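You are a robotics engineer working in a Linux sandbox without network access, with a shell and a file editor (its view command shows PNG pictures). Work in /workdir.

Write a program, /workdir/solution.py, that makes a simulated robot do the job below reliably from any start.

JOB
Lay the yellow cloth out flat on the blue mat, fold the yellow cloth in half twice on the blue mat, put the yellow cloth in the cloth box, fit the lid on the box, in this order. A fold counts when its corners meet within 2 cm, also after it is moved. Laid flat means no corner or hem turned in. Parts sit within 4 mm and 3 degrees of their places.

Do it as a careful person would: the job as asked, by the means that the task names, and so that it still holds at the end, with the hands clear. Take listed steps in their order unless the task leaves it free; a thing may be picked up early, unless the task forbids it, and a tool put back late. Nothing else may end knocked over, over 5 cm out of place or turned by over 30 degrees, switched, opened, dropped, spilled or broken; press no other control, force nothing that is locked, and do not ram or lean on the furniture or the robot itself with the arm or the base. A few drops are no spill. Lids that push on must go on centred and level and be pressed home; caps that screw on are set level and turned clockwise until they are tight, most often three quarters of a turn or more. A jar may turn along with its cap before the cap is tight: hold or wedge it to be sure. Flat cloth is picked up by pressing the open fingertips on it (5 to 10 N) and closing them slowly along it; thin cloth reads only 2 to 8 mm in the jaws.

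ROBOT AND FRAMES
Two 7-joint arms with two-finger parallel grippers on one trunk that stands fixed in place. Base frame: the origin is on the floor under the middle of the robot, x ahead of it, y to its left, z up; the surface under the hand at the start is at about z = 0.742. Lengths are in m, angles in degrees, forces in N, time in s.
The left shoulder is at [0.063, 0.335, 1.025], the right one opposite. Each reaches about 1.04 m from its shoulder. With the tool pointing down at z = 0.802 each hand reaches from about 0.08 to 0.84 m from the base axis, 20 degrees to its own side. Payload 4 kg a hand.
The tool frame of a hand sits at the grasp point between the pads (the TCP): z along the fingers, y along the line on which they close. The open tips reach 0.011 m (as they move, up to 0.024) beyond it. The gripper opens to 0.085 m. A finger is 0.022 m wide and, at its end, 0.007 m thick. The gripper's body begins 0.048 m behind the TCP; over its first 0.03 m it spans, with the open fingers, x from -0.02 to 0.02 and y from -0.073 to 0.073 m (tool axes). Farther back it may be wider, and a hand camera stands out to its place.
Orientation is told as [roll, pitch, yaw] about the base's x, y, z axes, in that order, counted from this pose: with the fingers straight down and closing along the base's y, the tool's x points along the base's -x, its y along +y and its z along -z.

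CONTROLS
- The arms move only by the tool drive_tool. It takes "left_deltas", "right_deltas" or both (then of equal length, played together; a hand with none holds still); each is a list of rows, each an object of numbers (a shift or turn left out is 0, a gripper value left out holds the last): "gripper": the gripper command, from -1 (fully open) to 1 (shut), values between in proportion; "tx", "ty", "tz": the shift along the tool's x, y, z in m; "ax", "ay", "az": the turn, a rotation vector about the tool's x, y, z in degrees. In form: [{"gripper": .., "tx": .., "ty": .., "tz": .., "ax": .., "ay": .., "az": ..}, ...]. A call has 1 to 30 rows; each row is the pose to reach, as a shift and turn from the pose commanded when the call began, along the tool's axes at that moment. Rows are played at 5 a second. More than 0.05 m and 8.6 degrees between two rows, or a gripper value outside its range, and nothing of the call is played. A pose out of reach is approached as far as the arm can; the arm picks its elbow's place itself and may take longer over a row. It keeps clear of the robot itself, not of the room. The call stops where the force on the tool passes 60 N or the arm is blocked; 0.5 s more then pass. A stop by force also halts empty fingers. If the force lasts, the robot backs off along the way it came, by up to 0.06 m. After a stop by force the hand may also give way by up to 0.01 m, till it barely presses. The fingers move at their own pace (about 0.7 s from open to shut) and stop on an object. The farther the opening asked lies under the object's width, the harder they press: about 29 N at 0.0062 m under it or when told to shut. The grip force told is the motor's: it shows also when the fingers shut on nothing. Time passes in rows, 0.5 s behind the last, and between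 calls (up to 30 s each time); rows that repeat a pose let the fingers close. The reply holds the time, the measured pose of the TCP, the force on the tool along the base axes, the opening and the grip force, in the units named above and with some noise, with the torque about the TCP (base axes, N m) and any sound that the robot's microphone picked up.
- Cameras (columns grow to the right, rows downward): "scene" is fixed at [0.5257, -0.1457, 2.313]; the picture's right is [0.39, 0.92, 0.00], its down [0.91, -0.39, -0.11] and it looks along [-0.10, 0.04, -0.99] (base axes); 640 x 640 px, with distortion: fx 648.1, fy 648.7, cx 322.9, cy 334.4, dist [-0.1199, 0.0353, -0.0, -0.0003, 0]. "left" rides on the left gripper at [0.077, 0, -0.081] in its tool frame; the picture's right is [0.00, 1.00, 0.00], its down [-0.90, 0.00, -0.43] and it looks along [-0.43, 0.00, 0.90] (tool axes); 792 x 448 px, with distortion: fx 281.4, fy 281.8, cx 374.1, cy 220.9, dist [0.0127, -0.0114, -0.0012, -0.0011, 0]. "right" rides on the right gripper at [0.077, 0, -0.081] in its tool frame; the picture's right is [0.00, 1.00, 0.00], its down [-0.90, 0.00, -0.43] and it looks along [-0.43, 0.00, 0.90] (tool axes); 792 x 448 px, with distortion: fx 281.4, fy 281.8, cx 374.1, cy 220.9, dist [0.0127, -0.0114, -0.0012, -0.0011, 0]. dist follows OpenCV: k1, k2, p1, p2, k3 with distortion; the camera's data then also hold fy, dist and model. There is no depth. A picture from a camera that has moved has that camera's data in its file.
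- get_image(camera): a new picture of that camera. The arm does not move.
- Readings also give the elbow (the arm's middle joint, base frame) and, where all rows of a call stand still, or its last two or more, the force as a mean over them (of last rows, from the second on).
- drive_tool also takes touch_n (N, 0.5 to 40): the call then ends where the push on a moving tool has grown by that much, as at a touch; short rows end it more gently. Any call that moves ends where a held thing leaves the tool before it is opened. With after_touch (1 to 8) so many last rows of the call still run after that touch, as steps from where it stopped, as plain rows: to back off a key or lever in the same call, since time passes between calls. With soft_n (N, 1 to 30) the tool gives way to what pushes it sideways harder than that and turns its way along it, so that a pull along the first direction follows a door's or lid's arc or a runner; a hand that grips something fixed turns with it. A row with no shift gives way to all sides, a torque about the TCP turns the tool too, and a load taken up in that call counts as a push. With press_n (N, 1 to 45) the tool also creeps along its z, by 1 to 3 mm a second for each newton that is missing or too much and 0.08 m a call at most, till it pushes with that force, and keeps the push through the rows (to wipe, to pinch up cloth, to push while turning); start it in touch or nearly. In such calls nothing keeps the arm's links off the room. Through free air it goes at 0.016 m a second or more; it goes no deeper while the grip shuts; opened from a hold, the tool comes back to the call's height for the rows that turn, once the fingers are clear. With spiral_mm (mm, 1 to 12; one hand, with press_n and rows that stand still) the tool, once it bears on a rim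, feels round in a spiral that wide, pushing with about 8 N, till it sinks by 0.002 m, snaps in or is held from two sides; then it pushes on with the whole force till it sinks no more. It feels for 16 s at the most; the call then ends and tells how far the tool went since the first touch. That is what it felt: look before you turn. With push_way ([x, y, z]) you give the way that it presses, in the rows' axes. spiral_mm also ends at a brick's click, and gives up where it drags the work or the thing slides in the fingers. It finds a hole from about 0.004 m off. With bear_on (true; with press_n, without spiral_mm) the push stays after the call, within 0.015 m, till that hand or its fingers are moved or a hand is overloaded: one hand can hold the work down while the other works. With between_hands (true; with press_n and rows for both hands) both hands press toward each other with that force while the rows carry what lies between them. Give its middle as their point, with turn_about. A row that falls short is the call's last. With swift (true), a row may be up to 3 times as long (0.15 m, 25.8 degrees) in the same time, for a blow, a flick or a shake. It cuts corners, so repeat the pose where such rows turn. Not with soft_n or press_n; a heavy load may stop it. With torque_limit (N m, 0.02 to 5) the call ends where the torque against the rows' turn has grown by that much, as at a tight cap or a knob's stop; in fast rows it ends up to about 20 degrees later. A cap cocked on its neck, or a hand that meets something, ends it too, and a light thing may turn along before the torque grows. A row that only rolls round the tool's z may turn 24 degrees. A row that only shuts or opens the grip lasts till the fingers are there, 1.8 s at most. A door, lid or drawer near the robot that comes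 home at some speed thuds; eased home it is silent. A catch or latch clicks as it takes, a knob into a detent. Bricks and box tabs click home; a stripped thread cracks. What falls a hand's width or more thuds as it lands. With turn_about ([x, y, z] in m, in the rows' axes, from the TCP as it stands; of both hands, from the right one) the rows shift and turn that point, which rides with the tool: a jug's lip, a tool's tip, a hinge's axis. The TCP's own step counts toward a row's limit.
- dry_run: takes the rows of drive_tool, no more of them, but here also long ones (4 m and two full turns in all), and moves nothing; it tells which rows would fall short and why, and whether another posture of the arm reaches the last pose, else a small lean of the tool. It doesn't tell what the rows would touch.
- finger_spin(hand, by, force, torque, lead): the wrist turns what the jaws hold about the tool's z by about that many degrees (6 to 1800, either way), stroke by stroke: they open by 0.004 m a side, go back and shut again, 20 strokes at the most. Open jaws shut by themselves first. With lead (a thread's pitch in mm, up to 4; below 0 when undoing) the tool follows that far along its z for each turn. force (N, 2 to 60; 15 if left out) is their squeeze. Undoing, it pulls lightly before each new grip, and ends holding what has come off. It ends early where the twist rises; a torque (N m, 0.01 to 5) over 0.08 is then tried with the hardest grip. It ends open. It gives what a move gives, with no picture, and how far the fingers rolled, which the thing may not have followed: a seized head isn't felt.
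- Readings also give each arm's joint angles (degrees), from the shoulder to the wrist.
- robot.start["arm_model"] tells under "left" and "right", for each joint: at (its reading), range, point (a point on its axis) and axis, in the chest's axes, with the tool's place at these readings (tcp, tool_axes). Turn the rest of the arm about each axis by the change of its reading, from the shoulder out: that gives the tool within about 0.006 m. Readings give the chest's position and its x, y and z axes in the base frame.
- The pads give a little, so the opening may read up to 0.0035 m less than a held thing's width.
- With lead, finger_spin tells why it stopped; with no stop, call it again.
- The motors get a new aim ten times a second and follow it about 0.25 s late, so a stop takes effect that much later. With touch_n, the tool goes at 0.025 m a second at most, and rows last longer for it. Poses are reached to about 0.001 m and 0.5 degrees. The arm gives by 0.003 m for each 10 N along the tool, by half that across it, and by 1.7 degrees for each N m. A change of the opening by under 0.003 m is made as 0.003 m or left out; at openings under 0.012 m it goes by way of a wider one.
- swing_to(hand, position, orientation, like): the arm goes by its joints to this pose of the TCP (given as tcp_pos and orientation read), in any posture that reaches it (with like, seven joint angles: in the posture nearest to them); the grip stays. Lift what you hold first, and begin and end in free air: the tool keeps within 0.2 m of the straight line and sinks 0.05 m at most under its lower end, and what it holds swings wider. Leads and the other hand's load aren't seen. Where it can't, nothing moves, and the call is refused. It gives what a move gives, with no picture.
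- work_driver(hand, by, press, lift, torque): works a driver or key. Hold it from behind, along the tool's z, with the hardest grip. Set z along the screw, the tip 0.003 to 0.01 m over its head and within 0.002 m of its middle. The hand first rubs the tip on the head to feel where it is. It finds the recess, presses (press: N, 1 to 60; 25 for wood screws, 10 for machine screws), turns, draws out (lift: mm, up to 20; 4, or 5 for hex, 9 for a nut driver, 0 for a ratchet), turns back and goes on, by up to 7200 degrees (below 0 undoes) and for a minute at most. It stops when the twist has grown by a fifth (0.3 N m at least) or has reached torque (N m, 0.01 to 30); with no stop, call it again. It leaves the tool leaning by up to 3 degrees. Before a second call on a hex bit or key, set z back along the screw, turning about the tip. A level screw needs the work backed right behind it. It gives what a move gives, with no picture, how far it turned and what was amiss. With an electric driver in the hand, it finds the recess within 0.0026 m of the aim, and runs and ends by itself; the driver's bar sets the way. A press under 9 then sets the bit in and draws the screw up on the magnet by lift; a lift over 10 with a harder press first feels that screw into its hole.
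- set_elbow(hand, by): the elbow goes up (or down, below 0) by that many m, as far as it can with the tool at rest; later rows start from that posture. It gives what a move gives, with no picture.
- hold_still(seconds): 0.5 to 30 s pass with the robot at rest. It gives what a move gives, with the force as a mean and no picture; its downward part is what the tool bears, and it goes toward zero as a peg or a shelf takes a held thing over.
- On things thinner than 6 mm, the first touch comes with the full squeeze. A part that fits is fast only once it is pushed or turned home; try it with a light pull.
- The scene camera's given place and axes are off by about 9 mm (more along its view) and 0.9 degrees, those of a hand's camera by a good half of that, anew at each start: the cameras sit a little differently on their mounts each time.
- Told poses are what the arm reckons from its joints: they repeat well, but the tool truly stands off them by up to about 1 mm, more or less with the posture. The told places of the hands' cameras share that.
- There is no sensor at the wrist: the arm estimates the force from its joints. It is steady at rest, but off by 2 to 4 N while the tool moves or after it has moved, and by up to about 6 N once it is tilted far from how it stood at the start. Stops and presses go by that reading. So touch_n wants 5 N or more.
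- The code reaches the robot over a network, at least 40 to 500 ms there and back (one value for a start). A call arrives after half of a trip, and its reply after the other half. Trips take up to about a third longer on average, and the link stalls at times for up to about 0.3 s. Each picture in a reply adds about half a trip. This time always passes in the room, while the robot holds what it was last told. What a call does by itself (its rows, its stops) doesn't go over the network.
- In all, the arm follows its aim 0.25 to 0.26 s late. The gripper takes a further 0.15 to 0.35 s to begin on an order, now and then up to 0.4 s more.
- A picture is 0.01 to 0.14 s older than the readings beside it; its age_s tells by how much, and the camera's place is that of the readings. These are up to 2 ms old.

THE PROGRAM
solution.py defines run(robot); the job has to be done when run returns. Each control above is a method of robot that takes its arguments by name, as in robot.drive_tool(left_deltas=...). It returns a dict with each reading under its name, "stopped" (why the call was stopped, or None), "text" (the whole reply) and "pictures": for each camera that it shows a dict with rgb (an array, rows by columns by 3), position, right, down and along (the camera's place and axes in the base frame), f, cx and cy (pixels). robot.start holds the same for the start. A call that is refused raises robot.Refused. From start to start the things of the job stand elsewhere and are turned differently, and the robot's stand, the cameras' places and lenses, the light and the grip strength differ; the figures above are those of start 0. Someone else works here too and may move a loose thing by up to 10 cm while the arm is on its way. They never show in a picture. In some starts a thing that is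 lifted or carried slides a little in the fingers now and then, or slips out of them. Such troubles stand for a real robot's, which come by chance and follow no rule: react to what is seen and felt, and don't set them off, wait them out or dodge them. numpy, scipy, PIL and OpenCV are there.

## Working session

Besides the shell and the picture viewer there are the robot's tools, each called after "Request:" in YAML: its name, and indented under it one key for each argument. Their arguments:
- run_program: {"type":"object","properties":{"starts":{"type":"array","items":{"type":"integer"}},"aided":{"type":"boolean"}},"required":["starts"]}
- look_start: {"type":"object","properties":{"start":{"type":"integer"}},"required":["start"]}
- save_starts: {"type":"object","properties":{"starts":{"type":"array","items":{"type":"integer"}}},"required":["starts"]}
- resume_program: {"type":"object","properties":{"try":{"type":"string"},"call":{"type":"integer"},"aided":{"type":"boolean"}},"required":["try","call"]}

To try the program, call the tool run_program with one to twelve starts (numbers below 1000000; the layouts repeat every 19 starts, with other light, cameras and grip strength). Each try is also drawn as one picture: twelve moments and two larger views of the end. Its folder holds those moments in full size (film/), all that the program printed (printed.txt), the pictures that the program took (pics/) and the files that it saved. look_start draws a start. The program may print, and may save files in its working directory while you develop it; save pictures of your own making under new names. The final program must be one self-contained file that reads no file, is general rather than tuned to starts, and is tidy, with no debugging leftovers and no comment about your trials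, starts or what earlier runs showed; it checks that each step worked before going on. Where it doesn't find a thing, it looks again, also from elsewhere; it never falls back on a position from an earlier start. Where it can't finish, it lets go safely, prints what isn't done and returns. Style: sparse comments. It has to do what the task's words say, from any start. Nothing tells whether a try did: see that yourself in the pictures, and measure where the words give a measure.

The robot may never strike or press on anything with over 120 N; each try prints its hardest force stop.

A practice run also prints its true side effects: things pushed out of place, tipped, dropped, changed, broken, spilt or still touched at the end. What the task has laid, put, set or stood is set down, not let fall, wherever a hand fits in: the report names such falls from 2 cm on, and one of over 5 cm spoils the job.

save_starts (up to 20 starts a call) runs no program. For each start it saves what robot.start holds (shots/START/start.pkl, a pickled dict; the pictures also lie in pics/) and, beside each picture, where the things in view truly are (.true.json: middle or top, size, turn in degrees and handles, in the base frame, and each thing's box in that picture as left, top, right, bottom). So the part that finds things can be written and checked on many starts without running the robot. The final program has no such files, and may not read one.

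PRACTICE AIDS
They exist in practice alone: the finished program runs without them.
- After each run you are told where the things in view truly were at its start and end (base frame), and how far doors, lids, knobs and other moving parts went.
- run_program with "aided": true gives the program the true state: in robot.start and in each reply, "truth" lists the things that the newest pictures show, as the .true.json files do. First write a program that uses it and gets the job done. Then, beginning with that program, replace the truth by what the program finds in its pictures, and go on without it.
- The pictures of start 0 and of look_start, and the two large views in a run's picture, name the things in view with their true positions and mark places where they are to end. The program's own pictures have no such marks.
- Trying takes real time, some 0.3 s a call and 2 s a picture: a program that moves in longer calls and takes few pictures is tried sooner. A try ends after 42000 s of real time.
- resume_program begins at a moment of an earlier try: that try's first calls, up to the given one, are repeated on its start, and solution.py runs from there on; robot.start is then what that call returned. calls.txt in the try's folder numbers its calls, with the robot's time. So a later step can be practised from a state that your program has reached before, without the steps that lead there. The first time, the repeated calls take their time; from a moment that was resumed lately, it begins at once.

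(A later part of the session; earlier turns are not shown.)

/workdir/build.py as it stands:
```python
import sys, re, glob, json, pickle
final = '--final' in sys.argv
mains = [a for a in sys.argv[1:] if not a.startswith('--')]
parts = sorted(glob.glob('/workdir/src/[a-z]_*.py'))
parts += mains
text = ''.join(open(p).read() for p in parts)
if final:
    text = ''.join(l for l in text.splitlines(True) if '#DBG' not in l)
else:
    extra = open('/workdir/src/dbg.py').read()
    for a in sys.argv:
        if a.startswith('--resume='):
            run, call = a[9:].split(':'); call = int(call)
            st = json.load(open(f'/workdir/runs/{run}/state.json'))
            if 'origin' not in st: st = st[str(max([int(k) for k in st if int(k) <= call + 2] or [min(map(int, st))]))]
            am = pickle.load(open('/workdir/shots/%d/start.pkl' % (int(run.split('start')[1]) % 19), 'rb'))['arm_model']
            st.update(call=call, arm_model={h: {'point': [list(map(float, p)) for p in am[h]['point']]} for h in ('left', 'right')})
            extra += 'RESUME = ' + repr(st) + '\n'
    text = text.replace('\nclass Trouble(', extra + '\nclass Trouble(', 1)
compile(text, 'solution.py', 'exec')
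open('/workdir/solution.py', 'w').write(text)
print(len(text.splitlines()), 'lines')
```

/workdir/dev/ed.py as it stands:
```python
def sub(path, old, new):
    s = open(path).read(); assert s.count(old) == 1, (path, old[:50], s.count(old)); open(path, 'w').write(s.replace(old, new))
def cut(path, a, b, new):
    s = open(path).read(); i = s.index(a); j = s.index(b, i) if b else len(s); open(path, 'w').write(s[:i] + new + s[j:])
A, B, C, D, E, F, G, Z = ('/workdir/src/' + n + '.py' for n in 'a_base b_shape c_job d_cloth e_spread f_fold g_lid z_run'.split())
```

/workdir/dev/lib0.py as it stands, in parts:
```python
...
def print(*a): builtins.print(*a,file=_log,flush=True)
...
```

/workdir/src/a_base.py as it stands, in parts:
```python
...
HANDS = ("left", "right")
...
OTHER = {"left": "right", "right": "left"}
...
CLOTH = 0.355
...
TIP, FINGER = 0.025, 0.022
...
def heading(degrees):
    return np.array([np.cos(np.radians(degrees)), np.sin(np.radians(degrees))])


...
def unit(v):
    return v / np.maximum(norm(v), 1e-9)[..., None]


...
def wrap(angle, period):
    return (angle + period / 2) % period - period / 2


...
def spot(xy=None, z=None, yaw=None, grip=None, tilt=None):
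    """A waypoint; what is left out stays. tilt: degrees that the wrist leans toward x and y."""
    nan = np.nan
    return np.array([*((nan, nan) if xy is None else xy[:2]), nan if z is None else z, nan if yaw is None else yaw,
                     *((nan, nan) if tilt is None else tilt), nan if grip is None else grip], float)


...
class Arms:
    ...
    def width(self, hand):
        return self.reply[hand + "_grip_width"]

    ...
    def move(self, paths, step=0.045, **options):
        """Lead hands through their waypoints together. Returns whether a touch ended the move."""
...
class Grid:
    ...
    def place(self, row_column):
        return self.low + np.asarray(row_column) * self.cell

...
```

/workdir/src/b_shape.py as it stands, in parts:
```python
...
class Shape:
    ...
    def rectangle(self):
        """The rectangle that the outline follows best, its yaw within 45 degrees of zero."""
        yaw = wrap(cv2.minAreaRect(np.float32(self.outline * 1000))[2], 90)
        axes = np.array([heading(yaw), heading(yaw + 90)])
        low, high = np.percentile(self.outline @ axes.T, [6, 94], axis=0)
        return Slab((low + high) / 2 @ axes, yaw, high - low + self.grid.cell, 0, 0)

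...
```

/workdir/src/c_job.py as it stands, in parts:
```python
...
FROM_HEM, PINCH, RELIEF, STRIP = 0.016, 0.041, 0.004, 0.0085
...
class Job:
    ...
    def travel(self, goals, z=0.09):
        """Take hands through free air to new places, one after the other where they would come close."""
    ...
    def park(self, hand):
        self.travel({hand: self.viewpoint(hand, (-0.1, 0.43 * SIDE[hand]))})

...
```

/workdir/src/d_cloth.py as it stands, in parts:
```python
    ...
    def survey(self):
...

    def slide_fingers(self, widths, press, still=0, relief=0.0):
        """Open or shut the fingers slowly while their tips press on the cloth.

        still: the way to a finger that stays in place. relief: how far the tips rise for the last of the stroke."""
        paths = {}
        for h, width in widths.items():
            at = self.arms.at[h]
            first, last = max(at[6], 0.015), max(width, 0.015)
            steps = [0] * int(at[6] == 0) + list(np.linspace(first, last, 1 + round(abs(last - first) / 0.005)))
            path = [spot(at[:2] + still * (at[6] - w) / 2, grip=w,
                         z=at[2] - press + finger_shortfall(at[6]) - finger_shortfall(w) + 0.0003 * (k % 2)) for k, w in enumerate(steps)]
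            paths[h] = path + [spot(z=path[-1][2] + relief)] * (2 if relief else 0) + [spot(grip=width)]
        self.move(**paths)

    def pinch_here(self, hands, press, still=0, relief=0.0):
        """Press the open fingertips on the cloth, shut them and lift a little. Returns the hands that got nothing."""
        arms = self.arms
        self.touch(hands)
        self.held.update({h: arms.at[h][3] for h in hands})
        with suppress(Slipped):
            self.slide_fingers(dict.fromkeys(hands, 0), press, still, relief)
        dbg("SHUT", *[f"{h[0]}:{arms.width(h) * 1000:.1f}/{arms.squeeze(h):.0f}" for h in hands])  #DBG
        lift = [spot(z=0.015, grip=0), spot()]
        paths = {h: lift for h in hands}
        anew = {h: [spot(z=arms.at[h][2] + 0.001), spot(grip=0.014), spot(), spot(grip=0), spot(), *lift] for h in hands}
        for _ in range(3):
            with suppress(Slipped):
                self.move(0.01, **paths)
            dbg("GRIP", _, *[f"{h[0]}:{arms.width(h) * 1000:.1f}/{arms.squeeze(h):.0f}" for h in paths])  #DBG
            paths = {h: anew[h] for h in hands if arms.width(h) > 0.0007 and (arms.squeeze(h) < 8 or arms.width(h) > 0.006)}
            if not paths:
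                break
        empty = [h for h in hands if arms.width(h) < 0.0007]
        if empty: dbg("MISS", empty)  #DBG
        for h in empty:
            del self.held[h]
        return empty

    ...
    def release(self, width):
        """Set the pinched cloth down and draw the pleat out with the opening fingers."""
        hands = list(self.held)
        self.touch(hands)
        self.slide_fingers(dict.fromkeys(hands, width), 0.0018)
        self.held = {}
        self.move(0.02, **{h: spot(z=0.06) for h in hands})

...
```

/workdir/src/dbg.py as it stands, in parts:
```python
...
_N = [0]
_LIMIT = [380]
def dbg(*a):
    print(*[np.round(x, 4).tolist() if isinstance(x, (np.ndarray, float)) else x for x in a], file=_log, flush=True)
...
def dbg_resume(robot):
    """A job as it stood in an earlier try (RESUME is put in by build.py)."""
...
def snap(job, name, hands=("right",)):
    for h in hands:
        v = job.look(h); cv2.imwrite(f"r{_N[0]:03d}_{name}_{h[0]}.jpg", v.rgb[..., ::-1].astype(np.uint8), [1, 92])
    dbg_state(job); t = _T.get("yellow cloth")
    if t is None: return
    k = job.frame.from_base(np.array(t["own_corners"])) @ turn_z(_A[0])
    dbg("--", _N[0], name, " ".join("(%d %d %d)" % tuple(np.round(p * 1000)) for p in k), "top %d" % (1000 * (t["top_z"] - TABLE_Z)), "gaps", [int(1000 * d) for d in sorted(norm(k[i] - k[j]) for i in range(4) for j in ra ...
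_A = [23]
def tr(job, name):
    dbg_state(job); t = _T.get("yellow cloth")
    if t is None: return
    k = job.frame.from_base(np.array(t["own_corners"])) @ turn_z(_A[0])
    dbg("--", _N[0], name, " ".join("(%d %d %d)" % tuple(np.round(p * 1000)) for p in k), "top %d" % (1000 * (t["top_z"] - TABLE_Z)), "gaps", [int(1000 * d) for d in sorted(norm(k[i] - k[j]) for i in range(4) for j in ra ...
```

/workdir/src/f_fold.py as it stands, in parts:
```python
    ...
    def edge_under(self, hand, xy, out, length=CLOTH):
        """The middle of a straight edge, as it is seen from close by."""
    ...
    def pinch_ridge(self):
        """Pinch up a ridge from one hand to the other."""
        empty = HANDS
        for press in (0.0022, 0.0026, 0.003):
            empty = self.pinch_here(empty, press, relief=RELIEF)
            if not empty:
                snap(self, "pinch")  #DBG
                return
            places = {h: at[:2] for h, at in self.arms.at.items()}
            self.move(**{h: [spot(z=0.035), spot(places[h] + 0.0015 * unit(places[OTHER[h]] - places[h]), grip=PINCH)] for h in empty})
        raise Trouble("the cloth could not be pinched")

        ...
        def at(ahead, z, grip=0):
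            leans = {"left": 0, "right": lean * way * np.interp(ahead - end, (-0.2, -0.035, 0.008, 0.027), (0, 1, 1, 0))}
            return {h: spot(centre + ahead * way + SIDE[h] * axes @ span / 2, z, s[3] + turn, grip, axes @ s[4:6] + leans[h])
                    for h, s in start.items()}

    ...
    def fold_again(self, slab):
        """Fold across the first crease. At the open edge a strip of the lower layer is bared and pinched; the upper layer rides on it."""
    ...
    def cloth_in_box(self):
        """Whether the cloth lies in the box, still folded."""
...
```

View /tmp/a.png

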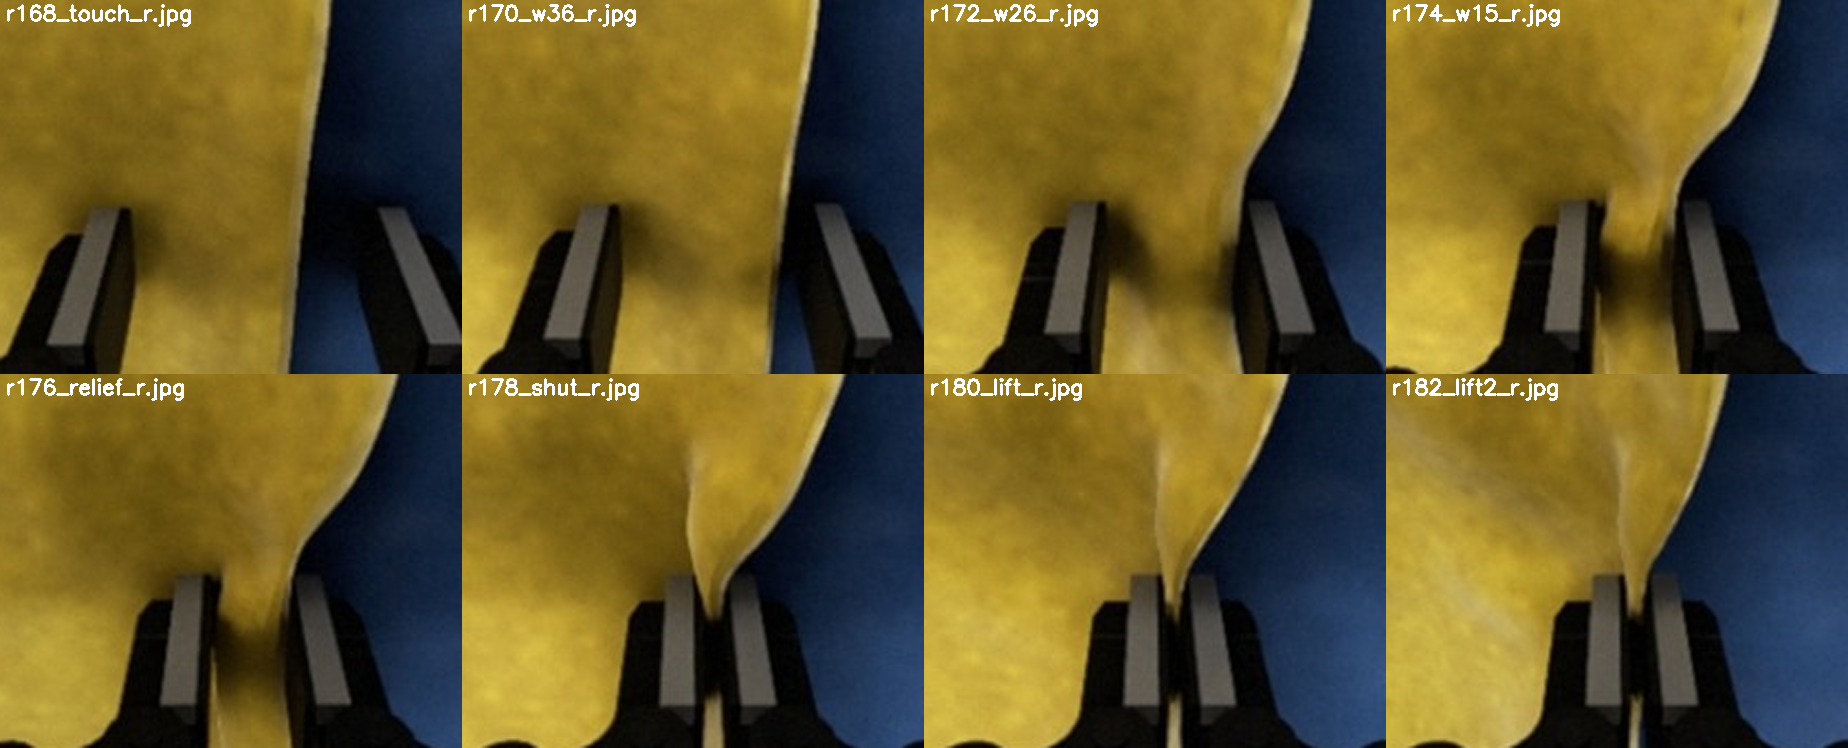

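```bash
cd /workdir; for f in x17 x21 x23 x27 x28; do echo "== $f"; grep -v "^$\|except\|_tb\|dbg_resume\|try:" dev/$f.py | cut -c1-200 | tail -26; done; grep -n "def stow" -A22 dev/f_fold_off16.py | cut -c1-200
```

```text
== x17
def run(robot):
        slab = job.survey().rectangle(); _A[0] = slab.yaw
        job.fold_again(slab)
        shape = job.survey()
        if shape.folded(2):
            job.stow(shape.folded(2)); dbg(job.cloth_in_box())
== x21
def run(robot):
        slab = Shape([job.look(h) for h in HANDS]).rectangle()
        _A[0] = slab.yaw; tr(job, "start")
        body = heading(slab.yaw + 90)
        edge = slab.centre - body * slab.size[1] / 2
        self.travel({"left": self.viewpoint("left", (-0.1, 0.43)), "right": spot(edge + 0.03 * body, 0.09, slab.yaw - 180, W, (0, 0))})
        seen = Shape([self.look("right")]).hem_near(edge)
        self.move(0.03, right=spot(seen.xy + (DEPTH - W / 2) * body, 0.05, tilt=-TILT * body))
        self.pinch_here(["right"], PRESS, body, thickest=0.02)
        snap(self, "gather"); _A[0] = 0
        box, body = self.box, heading(self.box.yaw + 90)
        for way, z, *more in PATH:
            self.move(0.015, right=spot(None if way is None else box.centre + way * body, z, None if way is None else box.yaw - 180, tilt=-(more[0] if more else 1.5) * body))
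            tr(job, f"{way} {z}")
        self.release(W + 0.005, body); tr(job, "released")
        job.cloth_in_box()
== x23
def run(robot):
        for n in range(3):
            shape = job.survey(); slab = shape.rectangle(); _A[0] = slab.yaw; tr(job, "seen")
            n = int(round(-np.log2(shape.cover))); dbg("STEP", n, bool(shape.folded(n)))
            (job.fold_once, job.fold_again, job.stow)[n](slab)
            if n == 2:
                dbg(job.cloth_in_box()); break
== x27
        def T(n):
            _A[0] = bearing(arms.tip("left") - arms.tip("right"))
            k = (job.frame.from_base(np.array(_T["yellow cloth"]["own_corners"] + [_T["yellow cloth"]["centre"]])) - at_height(arms.tip("right")[:2], 0)) @ turn_z(_A[0])
            dbg("--", _N[0], n, " ".join("(%d %d %d)" % tuple(np.round(p * 1000)) for p in k), "w %.1f" % (1000 * arms.width("right")), "G%d" % (1000 * norm(k[:4, None] - k[:4]).max()), "clear %.3f" %
        def at(ahead, z, turn=0, lean=0, grip=None):
            R = turn_z(turn)[:2, :2]
            return {h: spot(mid + ahead * way + R @ (S[h][:2] - mid), z, S[h][3] + turn, grip, R @ (S[h][4:6] + (h == "right") * lean * way)) for h in HANDS}
        self.move_pair([at(0, z) for z in (0.14, 0.15, 0.16, 0.17, 0.185, 0.185, 0.185)], 0.015); T("up")
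        P = ((-0.16, 0.172), (-0.12, 0.155), (-0.03, 0.09), (0.02, 0.04), (0.06, 0.016), (0.1, 0.012))
        for name, turns, leans in (("turn15", (0, 0, -3, -7, -11, -15), (0,) * 6),
                                   ("turn25", (0, 0, -3, -10, -17, -25), (0,) * 6),
                                   ("lean", (0,) * 6, (0, 0, 0, 15, 35, 40)),
                                   ("turn15lean", (0, 0, -3, -7, -11, -15), (0, 0, 0, 15, 35, 40))):
            path = [at(*p, t, l) for p, t, l in zip(P, turns, leans)]
            if name != "turn15": self.move_pair([at(0.04, 0.05)], 0.02)
            self.move_pair([at(-0.16, 0.19)] * 6, 0.02); T(name + " hang")
            self.move_pair(path[:4], 0.015); T(" half")
            self.move_pair(path[4:], 0.015); T(" down")
        self.held = {}
        for e in (at(0.112, 0.017, -15, 32, 0.03), at(0.127, 0.012, -15, 0, 0.06), at(0.15, 0.012, -15), at(0.15, 0.07, -15)):
            self.move_pair([e], 0.01); T("end")
        shape = self.survey()
        self.stow(shape.folded(2)); dbg(self.cloth_in_box())
        slab = Shape([self.look("right")], 0.007).rectangle(); c = slab.corners()[1]
        for yaw, z in ((-45, 0.075), (-45, 0.13)):
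            self.travel({"right": spot(c + 0.035 * heading(yaw), z, yaw, OPEN, (0, 0))}); snap(self, "top")
== x28
def run(robot):
        arms.at["right"][3] = wrap(arms.at["right"][3], 360)
        S = {h: a.copy() for h, a in arms.at.items()}
        out = unit(S["left"][:2] - S["right"][:2]); way = -across(out); mid = (S["left"][:2] + S["right"][:2]) / 2; _A[0] = bearing(out)
        self.fold(mid + 0.01 * way, way, SECOND_LAY)
        shape = self.survey()
        self.stow(shape.folded(2))
        c = self.box.corners()[1] + [0.035, -0.035]
        def top():
            self.travel({"right": spot(c + 0.035 * heading(-45), 0.075, -45, OPEN, (0, 0))}, 0.06); snap(self, "top")
        for press in (-0.0005, 0.0005):
            top()
            k = job.frame.from_base(np.array(_T["yellow cloth"]["own_corners"]))[:, :2]
            shift = np.array([k[:, 0].min(), k[:, 1].max()]) - k[3]; dbg("-- shift", shift)
            xy = k[3] + [0.02, -0.02]
            self.move(right=spot(xy, 0.05, grip=0)); self.touch(["right"])
            self.move(0.01, right=[spot(z=arms.at["right"][2] - press), spot(xy + shift), spot(), spot(z=0.05)]); tr(self, "tidied")
        top()
106:    def stow(self, slab):
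107-        """Stand the second crease up between the fingers and draw the cloth over the rim, so that its layers never hang apart."""
108-        body = heading(slab.yaw + 90)
109-        edge = slab.centre - body * slab.size[1] / 2
110-        self.park("left")
111-        self.measure_box()
112-        self.travel({"right": spot(edge + 0.03 * body, 0.09, slab.yaw - 180, 0.04, (0, 0))})
113-        seen = Shape([self.look("right")]).hem_near(edge)
114-        if norm(seen.xy - edge) > 0.008:
115-            raise Trouble("the cloth is no longer where it was seen")
116-        self.move(0.03, right=spot(seen.xy + 0.01 * body, 0.05, tilt=-3 * body))
117-        if self.pinch_here(["right"], 0.003, body, thickest=0.02):
118-            raise Trouble("the cloth could not be pinched")
119-        snap(self, "gather")  #DBG
120-        box, body = self.box, heading(self.box.yaw + 90)
121-        for path in (((0.19, 0.035),), ((0.15, 0.085), (0.06, 0.085), (-0.02, 0.06), (-0.065, 0.02))):
122-            self.move(0.015, right=[spot(z=0.035)] + [spot(box.centre + way * body, z, box.yaw - 180, None, (0, 0)) for way, z in path])
123-            self.check_holds()
124-            tr(self, "drawn")  #DBG
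125-        self.release(0.03, body)
126-        self.move(0.015, right=[spot(box.centre - 0.045 * body, grip=0), spot(z=0.018), spot(box.centre - 0.09 * body)])
127-        _A[0] = 0  #DBG
128-
```

```bash
cd /workdir; for d in runs/0[2-6]*; do if grep -qE "gather|boxed|stow" $d/log.txt 2>/dev/null; then echo -n "${d:5} "; fi; done; ls runs/085_start10 | head -30 | tr '\n' ' '; sed -n '/^class Arms/,/^class View/p' src/a_base.py | head -190
```

```text
026_start1 031_start1 035_start5 035_start8 040_start12 040_start2 040_start7 045_start12 049_start12 050_start12 051_start12 052_start12 053_start12 054_start12 054_start16 054_start3 054_start6 054_start7 057_start10 059_start0 059_start1 059_start11 059_start13 059_start14 059_start15 059_start17 059_start2 059_start4 059_start6 059_start9 062_start6 063_start6 064_start10 064_start11 064_start12 064_start15 064_start16 064_start3 064_start4 064_start5 064_start6 064_start7 calls.txt film film.png log.txt m126_survey.jpg m144_edge.jpg m145_edge.jpg m161_survey.jpg m183_boxed.jpg pics printed.txt r152_pinch_r.jpg r174_gather_r.jpg solution.py state.json class Arms:
    def __init__(self, robot, frame):
        self.robot, self.frame, self.reply = robot, frame, robot.start
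        chest = np.array(robot.start["chest position"])
        self.shoulder = {h: chest + robot.start["arm_model"][h]["point"][1] for h in HANDS}
        self.aim, self.at = {}, {}
        self.adopt()

    def measured(self, hand):
        turn = Rotation.from_euler("xyz", self.reply[hand + "_orientation"], degrees=True).as_matrix()
        return np.array(self.reply[hand + "_tcp_pos"], float), turn @ DOWN

    def tip(self, hand):
        position, axes = self.measured(hand)
        return self.frame.from_base(position + TIP * axes[:, 2])

    def width(self, hand):
        return self.reply[hand + "_grip_width"]

    def squeeze(self, hand):
        return self.reply[hand + "_grasp_force"]

    def force(self, hand):
        return np.array(self.reply[hand + "_force"]) @ self.frame.axes

    def adopt(self, hands=HANDS):
        """Take the measured poses as the commanded ones."""
        for h in hands:
            self.aim[h] = self.measured(h)
            turn = self.frame.axes.T @ self.aim[h][1] @ DOWN
            lean = np.degrees(np.arccos(np.clip(turn[2, 2], -1, 1))) * unit(turn[:2, 2])
            yaw = bearing((self.leaning(lean).T @ turn)[:, 0])
            near, grip = (self.at[h][3], self.at[h][6]) if h in self.at else (0.0, self.width(h))
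            self.at[h] = spot(self.tip(h), self.tip(h)[2], near + wrap(yaw - near, 360), grip, lean)

    @staticmethod
    def leaning(tilt):
        return Rotation.from_rotvec([-tilt[1], tilt[0], 0], degrees=True).as_matrix()

    def reaches(self, hand, tip, axes):
        """Whether the arm takes this pose, clear of the sign behind the mat."""
        foot, up = self.frame.from_base(tip), -axes[:, 2] @ self.frame.axes
        if foot[2] < SIGN_TOP and foot[0] + up[0] * max(0.08, 0.3 - foot[2]) > SIGN_X - 0.063:
            return False
        arm = tip - WRIST * axes[:, 2] - self.shoulder[hand]
        length = norm(arm)
        if length > 0.72:
            return False
        at_wrist = np.arccos(np.clip((length ** 2 + FOREARM ** 2 - UPPER_ARM ** 2) / (2 * length * FOREARM), -1, 1))
        return np.degrees(np.arccos(arm @ axes[:, 2] / length) - at_wrist) < 102

    def has_room(self, hand, tip, axes):
        """Whether the wrist is far enough from the shoulder for the elbow."""
        arm = tip - WRIST * axes[:, 2] - self.shoulder[hand]
        return norm(arm) > 0.265 and norm(arm - [0, 0, UPPER_ARM]) > 0.36

    def takes(self, hand, xy, yaw, tilt):
        """Whether the hand can stand on the mat like this."""
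        pose = self.frame.to_base(at_height(xy, 0.01)), self.frame.axes @ self.leaning(tilt) @ turn_z(yaw) @ DOWN
        return self.reaches(hand, *pose) and self.has_room(hand, *pose)

    def solve(self, hand, s):
        """The TCP's pose for a waypoint, with as much more lean as the arm needs."""
        tip = self.frame.to_base(s[:3])

        def axes(lean):
            return self.frame.axes @ self.leaning(s[4:6] + lean) @ turn_z(s[3]) @ DOWN

        if self.has_room(hand, tip, axes(0)):
            fits, way = self.reaches, unit(self.frame.from_base(self.shoulder[hand])[:2] - s[:2])
        else:
            fits, way = self.has_room, heading(0)
        low, high = 0.0, 0.0 if fits(hand, tip, axes(0)) else 70.0
        while high - low > 0.1:
            middle = (low + high) / 2
            low, high = (low, middle) if fits(hand, tip, axes(middle * way)) else (middle, high)
        return tip - TIP * axes(high * way)[:, 2], axes(high * way)

    def level_tilt(self, hand, xy, yaw, most=16):
        """The least lean that reaches xy and keeps both fingertips on the mat, or None."""
        tilts = (lean * heading(yaw) for lean in sorted(range(-most, most + 1, 2), key=abs))
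        return next((tilt for tilt in tilts if self.takes(hand, xy, yaw, 0.95 * tilt)), None)

    def hand_gap(self, spots):
        left, right = (position + HULL[:, :3] @ axes.T for position, axes in (self.solve(h, spots[h]) for h in HANDS))
        return (norm(left[:, None] - right) - HULL[:, 3, None] - HULL[:, 3]).min()

    def clearance(self, spots):
        """Roughly, the room left between the two hands and forearms."""
        wrists = {h: position - (WRIST - TIP) * axes[:, 2] for h in HANDS for position, axes in [self.solve(h, spots[h])]}
        passing = min(norm((np.linspace(wrists[h], self.shoulder[h], 30)[:18] - wrists[OTHER[h]])[:, :2]).min() for h in HANDS)
        return min(self.hand_gap(spots) - 0.008, passing - 0.095)

    def keep_apart(self, row, room):
        """The row, its hands leaning away from each other as far as this much room takes."""
        both = {**self.at, **row}
        way = unit(both["left"][:2] - both["right"][:2])
        for lean in range(0, 32, 2):
            leaning = {h: s + spot((0, 0), 0, 0, 0, SIDE[h] * lean * way) for h, s in row.items()}
            if self.hand_gap({**both, **leaning}) > room:
                if lean: dbg("LEAN", lean)  #DBG
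                return leaning
        raise Trouble("the hands would meet")

    def rows_through(self, waypoints, step):
        rows = [self.at]
        for waypoint in waypoints:
            last = rows[-1]
            end = {h: np.where(np.isnan(s), last[h], s) for h, s in waypoint.items()}
            count = max(self.row_count(h, last[h], end[h], step) for h in end)
            rows += [{h: (1 - u) * last[h] + u * end[h] for h in end} for u in np.linspace(0, 1, count + 1)[1:]]
        return rows[1:]

    def move(self, paths, step=0.045, **options):
        """Lead hands through their waypoints together. Returns whether a touch ended the move."""
        paths = {h: [p] if isinstance(p, np.ndarray) else list(p) for h, p in paths.items()}
        waypoints = [{h: p[min(k, len(p) - 1)] for h, p in paths.items()} for k in range(max(map(len, paths.values())))]
        room = min(0.006, self.hand_gap(self.at) - 0.001)
        rows = self.rows_through([self.keep_apart(row, room) for row in self.rows_through(waypoints, step)], step)
        while rows:
            stopped, played = self.play({h: [row[h] for row in rows[:30]] for h in paths}, options), 30
            if stopped and "touch_n" in options and "as was asked" in stopped:
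                return True
            if stopped and "left the tool" in stopped and any(h + " hand" in stopped and self.at[h][6] > 0.04 for h in paths):
                played = int(re.search(r"row (\d+)", stopped)[1]) - 1
            elif stopped:
                raise (Slipped if "left the tool" in stopped else Trouble)(stopped)
            rows = rows[played:]
        return False

    def row_count(self, hand, a, b, step):
        count = max(1, int(np.ceil(max(norm(b[:3] - a[:3]) / step, norm(b[3:6] - a[3:6]) / 7.5) - 1e-6)))
        while count < 200:
            poses = [self.solve(hand, s) for s in np.linspace(a, b, count + 1)]
            if all(norm(q[0] - p[0]) < 0.047 and np.trace(p[1].T @ q[1]) > 1 + 2 * np.cos(np.radians(7.8))
                   for p, q in zip(poses, poses[1:])):
                break
            count += 1 + count // 8
        return count

    @staticmethod
    def next_pose(last, wanted):
        """The wanted pose, turned no farther from the last than a row allows."""
        turn = Rotation.from_matrix(last[1].T @ wanted[1]).as_rotvec(degrees=True)
        axes = last[1] @ Rotation.from_rotvec(unit(turn) * min(norm(turn), 8.3), degrees=True).as_matrix()
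        return wanted[0] + TIP * (wanted[1] - axes)[:, 2], axes

    def play(self, track, options):
        """Drive the rows of one call. Returns why it stopped, or None."""
        rows, ends = {}, {}
        for h, spots in track.items():
            position, axes = self.aim[h]
            rows[h + "_deltas"] = []
            ends[h] = self.aim[h]
            for s in spots:
                ends[h] = self.next_pose(ends[h], self.solve(h, s))
                delta = [*(axes.T @ (ends[h][0] - position)),
                         *Rotation.from_matrix(axes.T @ ends[h][1]).as_rotvec(degrees=True),
                         np.clip(1 - 2 * s[6] / OPEN, -1, 1)]
                rows[h + "_deltas"].append(dict(zip(("tx", "ty", "tz", "ax", "ay", "az", "gripper"), map(float, delta))))
        try:
            self.reply = self.robot.drive_tool(**rows, **options)
        except self.robot.Refused as refusal:
            return str(refusal)
        stopped = self.reply["stopped"]
        for h, spots in track.items():
            self.aim[h], self.at[h] = ends[h], spots[-1].copy()
        dbg_move(self, track, options)  #DBG
        short = [h for h in track if norm(self.measured(h)[0] - ends[h][0]) > 0.015]
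        if stopped or short:
            self.adopt(track)
            return stopped or f"the {short[0]} hand fell short"
        for h in track:
            if self.at[h][2] > 0.04 and norm(self.force(h)) < 5 and norm(self.measured(h)[0] - ends[h][0]) > 0.0015:
                self.aim[h] = (self.measured(h)[0], ends[h][1])
        return None

    def wait(self, seconds):
        self.reply = self.robot.hold_still(seconds=seconds)

    def feel_round(self, hand):
        """Press lightly and feel in a spiral for the place where the held thing sinks in."""
        self.reply = self.robot.drive_tool(**{hand + "_deltas": [{"tz": 0.0}] * 3}, press_n=9, spiral_mm=5)
        self.adopt([hand])
        dbg("spiral", self.reply["text"][:300])  #DBG

    def swing_home(self, hand):
        """Bring the arm into a posture with its elbow out and room to turn the wrist."""
        side = SIDE[hand]
        position = self.shoulder[hand] + [0.32, -0.02 * side, 0.04]
```

```bash
cd /workdir; cat > dev/x45.py <<'E'

def run(robot):
    job = self = dbg_resume(robot); arms = job.arms; _LIMIT[0] = _N[0] + 120
    try:
        for h in HANDS: arms.at[h][3] = wrap(arms.at[h][3], 360)
        self.fold_again(self.survey().rectangle())
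        slab = self.survey().rectangle(); self.park("left")
        body = heading(slab.yaw + 90); edge = slab.centre - body * slab.size[1] / 2
        self.travel({"right": spot(edge, 0.07, slab.yaw - 90, PINCH, (0, 0))})
        edge = self.edge_under("right", edge, -body, CLOTH / 2); tr(self, "top")
        self.move(0.03, right=spot(edge + (0.012 - FINGER / 2) * body, 0.03))
        self.pinch_here(["right"], 0.003, relief=RELIEF); snap(self, "gather")
        box, body = self.box, heading(self.box.yaw + 90)
        self.move(0.015, right=spot(z=0.035)); snap(self, "lift")
        for path in (((0.19, 0.035),), ((0.15, 0.085), (0.06, 0.085)), ((-0.025, 0.06), (-0.09, 0.02))):
            self.move(0.015, right=[spot(box.centre + way * body, z, box.yaw - 90, None, (0, 0)) for way, z in path])
            snap(self, "drawn"); dbg("GRIP", arms.width("right"))
        self.release(0.04); snap(self, "released")
        _A[0] = 0; dbg("OK", self.cloth_in_box())
    except Exception:
        dbg(_tb.format_exc()); print(_tb.format_exc()[-60:])
E
cat > dev/sv.sh <<'E'
cd /workdir; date; sed -n '/ down /,$p' runs/$1_*/log.txt | grep -E "^--|GRIP|SHUT|OK|STAGG|Error|Trouble" | cut -c1-150; python3 - $1 <<'F'
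import cv2,glob,numpy as np,sys
ims=[]
for f in sorted(glob.glob(f'/workdir/runs/{sys.argv[1]}_*/r*.jpg'))[1:]:
    i=cv2.imread(f)[40:400,160:600].copy(); cv2.putText(i,f.split('/')[-1],(5,20),0,0.7,(0,0,255),2); ims.append(i)
for f in glob.glob(f'/workdir/runs/{sys.argv[1]}_*/m*boxed.jpg'): ims.append(cv2.imread(f)[80:440,110:550])
while len(ims)%4: ims.append(ims[0]*0)
cv2.imwrite('/tmp/a.png',np.vstack([np.hstack(ims[i:i+4]) for i in range(0,len(ims),4)]))
F
E
python3 build.py dev/x45.py --resume=064_start10:123
```

```text
1627 lines
```

Request:
resume_program:
  try: "064_start10"
  call: 123
  aided: true

```text
start 10: the program ran to its end; ended at 291 s after 38 calls; force stops 0; side effects: viewport cloth is still touched; picture: runs/087_start10/film.png
truly, at the start (base frame, m): yellow cloth middle [0.454, 0.008, 0.759], its own corners [[0.424, 0.048, 0.742], [0.358, -0.033, 0.751], [0.498, -0.059, 0.747], [0.517, 0.138, 0.746]], 31% lying open; blue mat top [0.461, -0.048, 0.742], turned -176.0 degrees; cloth box top [0.436, -0.394, 0.746], turned -86.0 degrees; box lid middle [0.404, 0.31, 0.761], turned -125.0 degrees; cloth box middle [0.436, -0.394, 0.764], turned -86.0 degrees
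truly, at the end (base frame, m): yellow cloth middle [0.482, -0.009, 0.751], its own corners [[0.448, 0.054, 0.757], [0.48, 0.044, 0.742], [0.348, 0.028, 0.743], [0.348, 0.032, 0.745]], 30% lying open; blue mat top [0.461, -0.048, 0.742], turned -176.0 degrees; cloth box top [0.436, -0.394, 0.746], turned -86.0 degrees; box lid middle [0.354, 0.377, 0.761], turned -86.0 degrees; cloth box middle [0.436, -0.394, 0.764], turned -86.0 degrees; green gauge plug middle [0.922, -0.105, 0.749], turned 4.0 degrees; green gauge plug middle [0.965, -0.102, 0.749], turned 4.0 degrees
g left the tool; the commanded pose is now the measured one
```

```bash
bash /workdir/dev/sv.sh 087
```

```text
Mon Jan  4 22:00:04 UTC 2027Traceback (most recent call last):
  File "<stdin>", line 7, in <module>
    return _nx.concatenate(arrs, 0, dtype=dtype, casting=casting)
           ~~~~~~~~~~~~~~~^^^^^^^^^^^^^^^^^^^^^^^^^^^^^^^^^^^^^^^
ValueError: need at least one array to concatenate
```

View /tmp/a.png

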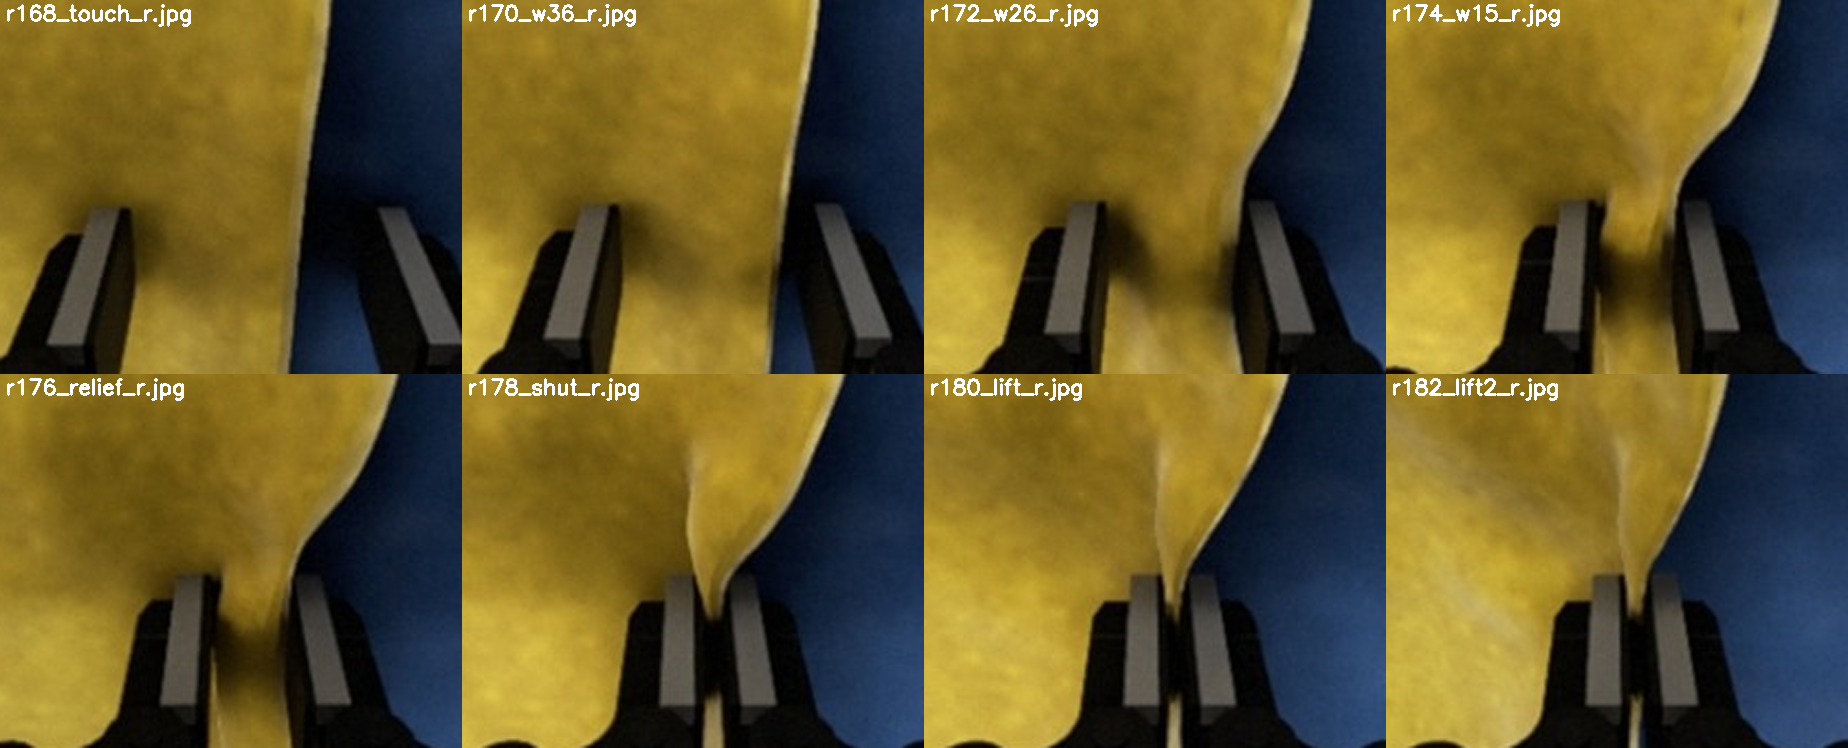

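```bash
cd /workdir; grep -vE "^ +(File|\^|~|self|raise)" runs/087_start10/log.txt | sed -E 's/ q \[.*\]//' | grep -E "STRIP|STROK|HEML|GRIP|SHUT|MISS|^--|#1(5[0-9]|6)|Slip" | cut -c1-190; cp runs/087_start10/r*pinch_r.jpg /tmp/a.jpg
```

```text
STRIP [6, 3, 5] [0.0, 0.0, 0.0] ..............................
-- 128 drag (-103 234 1) (-107 -124 1) (-110 -122 3) (-107 234 2) top 15 gaps [3, 4]
STROKES {'l': 11.7, 'r': 11.7}
STRIP [3, 3, 7] [8.8, 6.8, 4.5] bba999999988888656555554455555
-- 135 drag (-103 234 1) (-107 -124 1) (-97 -121 3) (-98 233 3) top 13 gaps [5, 10]
STROKES {'l': 5.0, 'r': 0.0}
STRIP [-1, 0, 4] [10.0, 8.5, 8.0] bbbaaaa9aaaa9a9898988898889a88
-- 142 drag (-103 234 1) (-107 -124 1) (-97 -121 3) (-95 233 3) top 13 gaps [8, 10]
HEMLEN 355
    #150 t=266.5 l [0.0434, 0.0615, 0.0033] err 0.0010 yaw 190 F [0.1, -0.0, 0.5] w 0.0016 37.1 
    #150 t=266.5 r [-0.1191, 0.0363, 0.002] err 0.0006 yaw 10 F [-0.1, -0.1, -1.0] w 0.0 28.2 
SHUT l:1.6/37 r:0.0/28
    #151 t=267.7 l [0.0437, 0.0623, 0.0151] err 0.0005 yaw 190 F [0.4, -1.3, -1.3] w 0.0016 36.6 
    #151 t=267.7 r [-0.1195, 0.036, 0.0151] err 0.0004 yaw 10 F [0.4, 0.1, -0.9] w 0.0 28.2 
GRIP 0 l:1.6/37 r:0.0/28
MISS ['right']
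    #152 t=269.1 r [-0.1177, 0.0362, 0.0349] err 0.0002 yaw 10 F [1.3, 0.1, -1.0] w 0.0413 0.1 
    #153 t=270.2 r [-0.1183, 0.0357, 0.0139] err 0.0009 yaw 10 F [-0.1, 0.4, -0.6] w 0.0413 0.2 
    #154 t=272.0 r [-0.118, 0.0359, -0.0006] err 0.0174 yaw 10 F [1.0, 1.1, 0.9] w 0.0413 0.6 stopped in row 6 (right hand): the force on the tool changed by as much as was asked; the comman
    #155 t=276.3 r [-0.1181, 0.0365, 0.002] err 0.0009 yaw 10 F [0.6, 1.3, -0.7] w 0.0008 37.2 
SHUT r:0.8/37
    #156 t=277.4 r [-0.1179, 0.0359, 0.0148] err 0.0003 yaw 10 F [0.6, -1.0, -1.2] w 0.0008 36.8 
GRIP 0 r:0.8/37
-- 157 pinch (-102 217 1) (-118 -94 1) (-110 -94 3) (-95 218 3) top 41 gaps [6, 8]
    #158 t=279.0 l [0.0406, 0.0626, 0.0597] err 0.0015 yaw 190 F [1.0, 0.3, -1.1] w 0.0016 37.3 
    #158 t=279.0 r [-0.1173, 0.0362, 0.0599] err 0.0009 yaw 10 F [0.5, 1.5, -1.1] w 0.0008 36.5 
    #159 t=281.8 l [0.0417, 0.061, 0.1848] err 0.0005 yaw 190 F [0.3, -0.5, -2.0] w 0.0016 37.0 
    #159 t=281.8 r [-0.1174, 0.0355, 0.185] err 0.0008 yaw 10 F [0.2, 0.6, -1.6] w 0.0008 37.0 
-- 159 up (-30 105 9) (-21 -17 1) (-110 47 34) (-109 65 34) top 208 gaps [102, 114]
    #160 t=284.8 l [0.0139, 0.2157, 0.1898] err 0.0006 yaw 192 F [2.0, -0.5, -1.1] w 0.0016 36.7 
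    #160 t=284.8 r [-0.1442, 0.1869, 0.1896] err 0.0006 yaw 12 F [0.9, 0.0, -0.6] w 0.0008 36.8 
-- 160 hang (-13 175 11) (37 116 1) (-110 201 39) (-109 215 39) top 213 gaps [103, 107]
    #161 t=291.0 l [0.0639, -0.0498, 0.0141] err 0.0050 yaw 192 F [1.2, 0.6, 0.9] w 0.0016 36.8 stopped in row 27 (right hand): the held thing left the tool; the commanded pose is now the me
    #161 t=291.0 r [-0.0954, -0.078, 0.0137] err 0.0057 yaw 12 F [0.5, -0.7, -3.0] w 0.0 29.7 stopped in row 27 (right hand): the held thing left the tool; the commanded pose is now the meas
<run_path>.Slipped: stopped in row 27 (right hand): the held thing left the tool; the commanded pose is now the measured one
```

View /tmp/a.jpg

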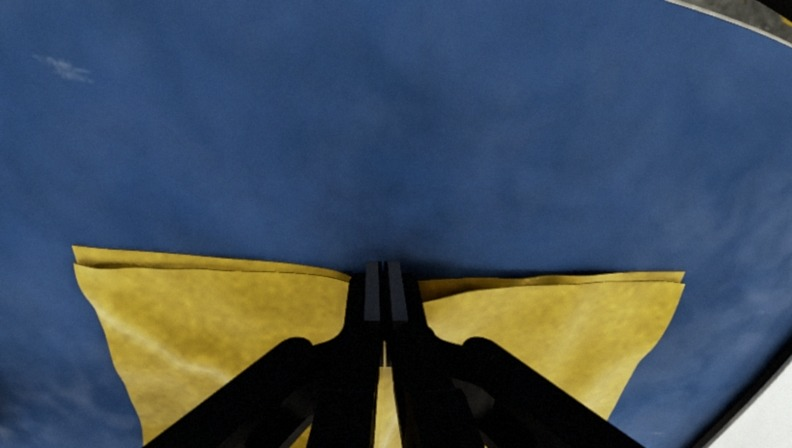

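```bash
cd /workdir; python3 - <<'E'
import glob,re
for r in ['064']+['%03d'%k for k in range(65,88)]:
    out=[]
    for d in sorted(glob.glob(f'runs/{r}_*')):
        txt=open(d+'/log.txt').read()
        parts=txt.split('STEP the second fold')[1:] if 'STEP' in txt else [txt]
        for p in parts:
            p=p.split(' up ')[0].split('STEP')[0]
            out.append(','.join(a[0]+b for a,b in re.findall(r'(SHUT|GRIP) .*r:(\S+)',p)))
    if any(out): print(r,' | '.join(out))
E
grep -n "def fold_again" -A24 runs/064_start10/solution.py | grep -v DBG | cut -c1-200; grep -n "def pinch_ridge" -A8 runs/064_start10/solution.py; for r in 078 079 080 081; do grep -E "depth|RELIEF =|, RELIEF" runs/${r}_start10/solution.py | grep -v "depths\|inward" | cut -c1-170; done
```

```text
064 G1.6/37 | G1.6/35 |  | G1.5/31 | G2.0/7,G1.6/39 | G1.2/39 | G1.6/26 | G1.6/27 | G0.4/26,G1.4/26 | G0.7/26 | G1.7/31 | G1.3/31 | G1.5/29 | G1.5/26 | G1.6/30 | G1.6/30 |  | G1.6/42 | G1.6/41
065 G2.4/37
066 G2.4/37
067 G2.9/37
069 G2.9/37
071 G1.9/37
075 G1.3/37
076 G1.6/36
081 S1.6/37,G1.6/37
083 S1.5/22,G1.5/21 | S1.5/22,G1.5/22 | S1.8/33,G1.8/33 | S1.8/33,G1.8/32 | S1.6/38,G1.6/38 | S1.6/38,G1.6/38 | S1.7/25,G1.7/25 | S1.7/25,G1.7/25 | S0.0/20,G0.0/20,S0.0/22,G0.0/22,S0.0/20,G0.0/19 | S1.4/28,G1.4/27 | S1.7/26,G1.7/26 |  |  | S1.6/38,G1.6/37 | S0.0/33,G0.0/32,S0.0/33,G0.0/33,S0.0/33,G0.0/32 | S1.5/41,G1.5/41 | S0.7/22,G0.7/22 | S1.7/22,G1.7/22 | S1.6/23,G1.6/23 | S1.6/23,G1.6/23 |  | S1.5/29,G1.5/29 | S1.5/29,G1.5/28 | 
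085 S1.6/37,G1.6/37
086 S1.6/36,G1.6/37
087 S0.0/28,G0.0/28,S0.8/37,G0.8/37
1280:    def fold_again(self, slab):
1281-        """Fold across the first crease. At the open edge a strip of the lower layer is bared and pinched; the upper layer rides on it."""
1282-        out = heading(slab.yaw)
1283-        hem = slab.centre - out * slab.size[0] / 2
1284-        for attempt in range(6):
1285-            self.travel({"right": spot(hem + 0.02 * out, 0.05, slab.yaw, PINCH, -14 * out)}, 0.05)
1286-            hem, strip = self.strip_under(hem, out)
1288-            crease = hem + slab.size[0] * out
1289-            if strip > 0.0074:
1290-                break
1291-            if strip > 0.0058:
1292-                self.draw_back({"left": crease}, out, 0.011 - strip)
1293-            else:
1294-                self.draw_back({h: crease + 0.12 * SIDE[h] * across(out) for h in HANDS}, out, 0.018 - 1.8 * strip)
1295-        else:
1296-            raise Trouble("the lower layer does not show")
1297-        self.travel({"left": spot(crease - FROM_HEM * out, 0.08, slab.yaw + 180, PINCH, 4 * out)}, 0.05)
1298-        hem, crease = self.edge_under("right", hem, -out), self.edge_under("left", crease, out)
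1299-        self.move(0.025, left=spot(crease - FROM_HEM * out, 0.025), right=spot(hem + (np.clip(strip - 0.0035, 0.004, 0.007) - FINGER / 2) * out, 0.016, tilt=2 * out))
1300-        self.pinch_ridge()
1301-        self.fold((hem + crease) / 2 - 0.01 * (out + across(out)), -across(out), SECOND_LAY)
1302-
1303-    def top_view(self, slab):
1304-        self.travel({"right": spot(slab.corners()[1] + 0.035 * heading(slab.yaw - 45), 0.075, slab.yaw - 45, OPEN, (0, 0))})
1217:    def pinch_ridge(self):
1218-        """Pinch up a ridge from one hand to the other."""
1219-        empty = HANDS
1220-        for press in (0.0022, 0.0026, 0.003):
1221-            empty = self.pinch_here(empty, press)
1222-            if not empty:
1223-                snap(self, "pinch")  #DBG
1224-                return
1225-            self.move(**{h: [spot(z=0.035), spot(grip=PINCH)] for h in empty})
        depth = np.maximum(c[..., 2], 1e-3)
        x, y = c[..., 0] / depth, c[..., 1] / depth
FROM_HEM, PINCH, RELIEF, STRIP = 0.016, 0.041, 0.004, 0.008
        crease, depth = hem + CLOTH / 2 * out, np.clip(strip - 0.0035, 0.004, 0.006)
        self.move(0.025, left=spot(crease - FROM_HEM * out, 0.025), right=spot(hem + (depth - FINGER / 2) * out, 0.016, tilt=2 * out))
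        self.move(0.015, left=spot(self.arms.at["left"][:2] - (strip - depth) * out, 0.06), right=spot(z=0.06))
        if self.pinch_here(["right"], 0.003, body, RELIEF):
        depth = np.maximum(c[..., 2], 1e-3)
        x, y = c[..., 0] / depth, c[..., 1] / depth
FROM_HEM, PINCH, RELIEF, STRIP = 0.016, 0.041, 0.004, 0.008
        crease, depth = hem + CLOTH / 2 * out, np.clip(strip - 0.0035, 0.004, 0.006)
        self.move(0.025, left=spot(crease - FROM_HEM * out, 0.025), right=spot(hem + (depth - FINGER / 2) * out, 0.016, tilt=2 * out))
        self.move(0.015, left=spot(self.arms.at["left"][:2] - (strip - depth) * out, 0.06), right=spot(z=0.06))
        if self.pinch_here(["right"], 0.003, body, RELIEF):
        depth = np.maximum(c[..., 2], 1e-3)
        x, y = c[..., 0] / depth, c[..., 1] / depth
FROM_HEM, PINCH, RELIEF, STRIP = 0.016, 0.041, 0.004, 0.008
        crease, depth = hem + CLOTH / 2 * out, np.clip(strip - 0.0035, 0.004, 0.006)
        self.move(0.025, left=spot(crease - FROM_HEM * out, 0.025), right=spot(hem + (depth - FINGER / 2) * out, 0.016, tilt=2 * out))
        self.move(0.015, left=spot(self.arms.at["left"][:2] - (strip - depth) * out, 0.06), right=spot(z=0.06))
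        if self.pinch_here(["right"], 0.003, body, RELIEF):
        depth = np.maximum(c[..., 2], 1e-3)
        x, y = c[..., 0] / depth, c[..., 1] / depth
FROM_HEM, PINCH, RELIEF, STRIP = 0.016, 0.041, 0.004, 0.008
        crease, depth = hem + CLOTH / 2 * out, np.clip(strip - 0.0035, 0.004, 0.006)
        self.move(0.025, left=spot(crease - FROM_HEM * out, 0.025), right=spot(hem + (depth - FINGER / 2) * out, 0.016, tilt=2 * out))
        self.move(0.015, left=spot(self.arms.at["left"][:2] - (strip - depth) * out, 0.06), right=spot(z=0.06))
        if self.pinch_here(["right"], 0.003, body, RELIEF):
```

```bash
cd /workdir; python3 - <<'E'
import sys; sys.path.insert(0,'dev')
from ed import *
sub(D,'def slide_fingers(self, widths, press, still=0, relief=0.0):','def slide_fingers(self, widths, press, still=0, inward=None):')
sub(D,'still: the way to a finger that stays in place. relief: how far the tips rise for the last of the stroke."""','''still: the way to a finger that stays in place.
        inward: by hand, the way in which the eased tips move further over the pleat before they shut."""''')
sub(D,'''            paths[h] = path + [spot(z=path[-1][2] + relief)] * (2 if relief else 0) + [spot(grip=width)]''','''            if inward:
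                path += [spot(z=path[-1][2] + RELIEF), spot(at[:2] + 0.003 * inward[h]), spot()]
            paths[h] = path + [spot(grip=width)]''')
sub(D,'def pinch_here(self, hands, press, still=0, relief=0.0):','def pinch_here(self, hands, press, still=0, inward=None):')
sub(D,'press, still, relief)','press, still, inward)')
sub(F,'''        empty = HANDS
''','''        empty, at = HANDS, self.arms.at
        inward = {h: unit(at[OTHER[h]][:2] - at[h][:2]) for h in HANDS}
''')
sub(F,'press, relief=RELIEF)','press, inward=inward)')
sub(F,'''            places = {h: at[:2] for h, at in self.arms.at.items()}
''','')
sub(F,'spot(places[h] + 0.0015 * unit(places[OTHER[h]] - places[h]), grip=PINCH)','spot(grip=PINCH)')
sub(F,'''        self.move(0.015, left=spot(self.arms.at["left"][:2] - (strip - depth) * out, 0.06), right=spot(z=0.06))
''','')
sub(F,'0.003, body, RELIEF)','0.003, body)')
sub('/workdir/dev/x45.py','relief=RELIEF','inward={"right": body}')
sub('/workdir/dev/x45.py','(0.012 - FINGER / 2)','(0.011 - FINGER / 2)')
E
python3 build.py dev/x45.py --resume=064_start10:123
```

```text
1629 lines
```

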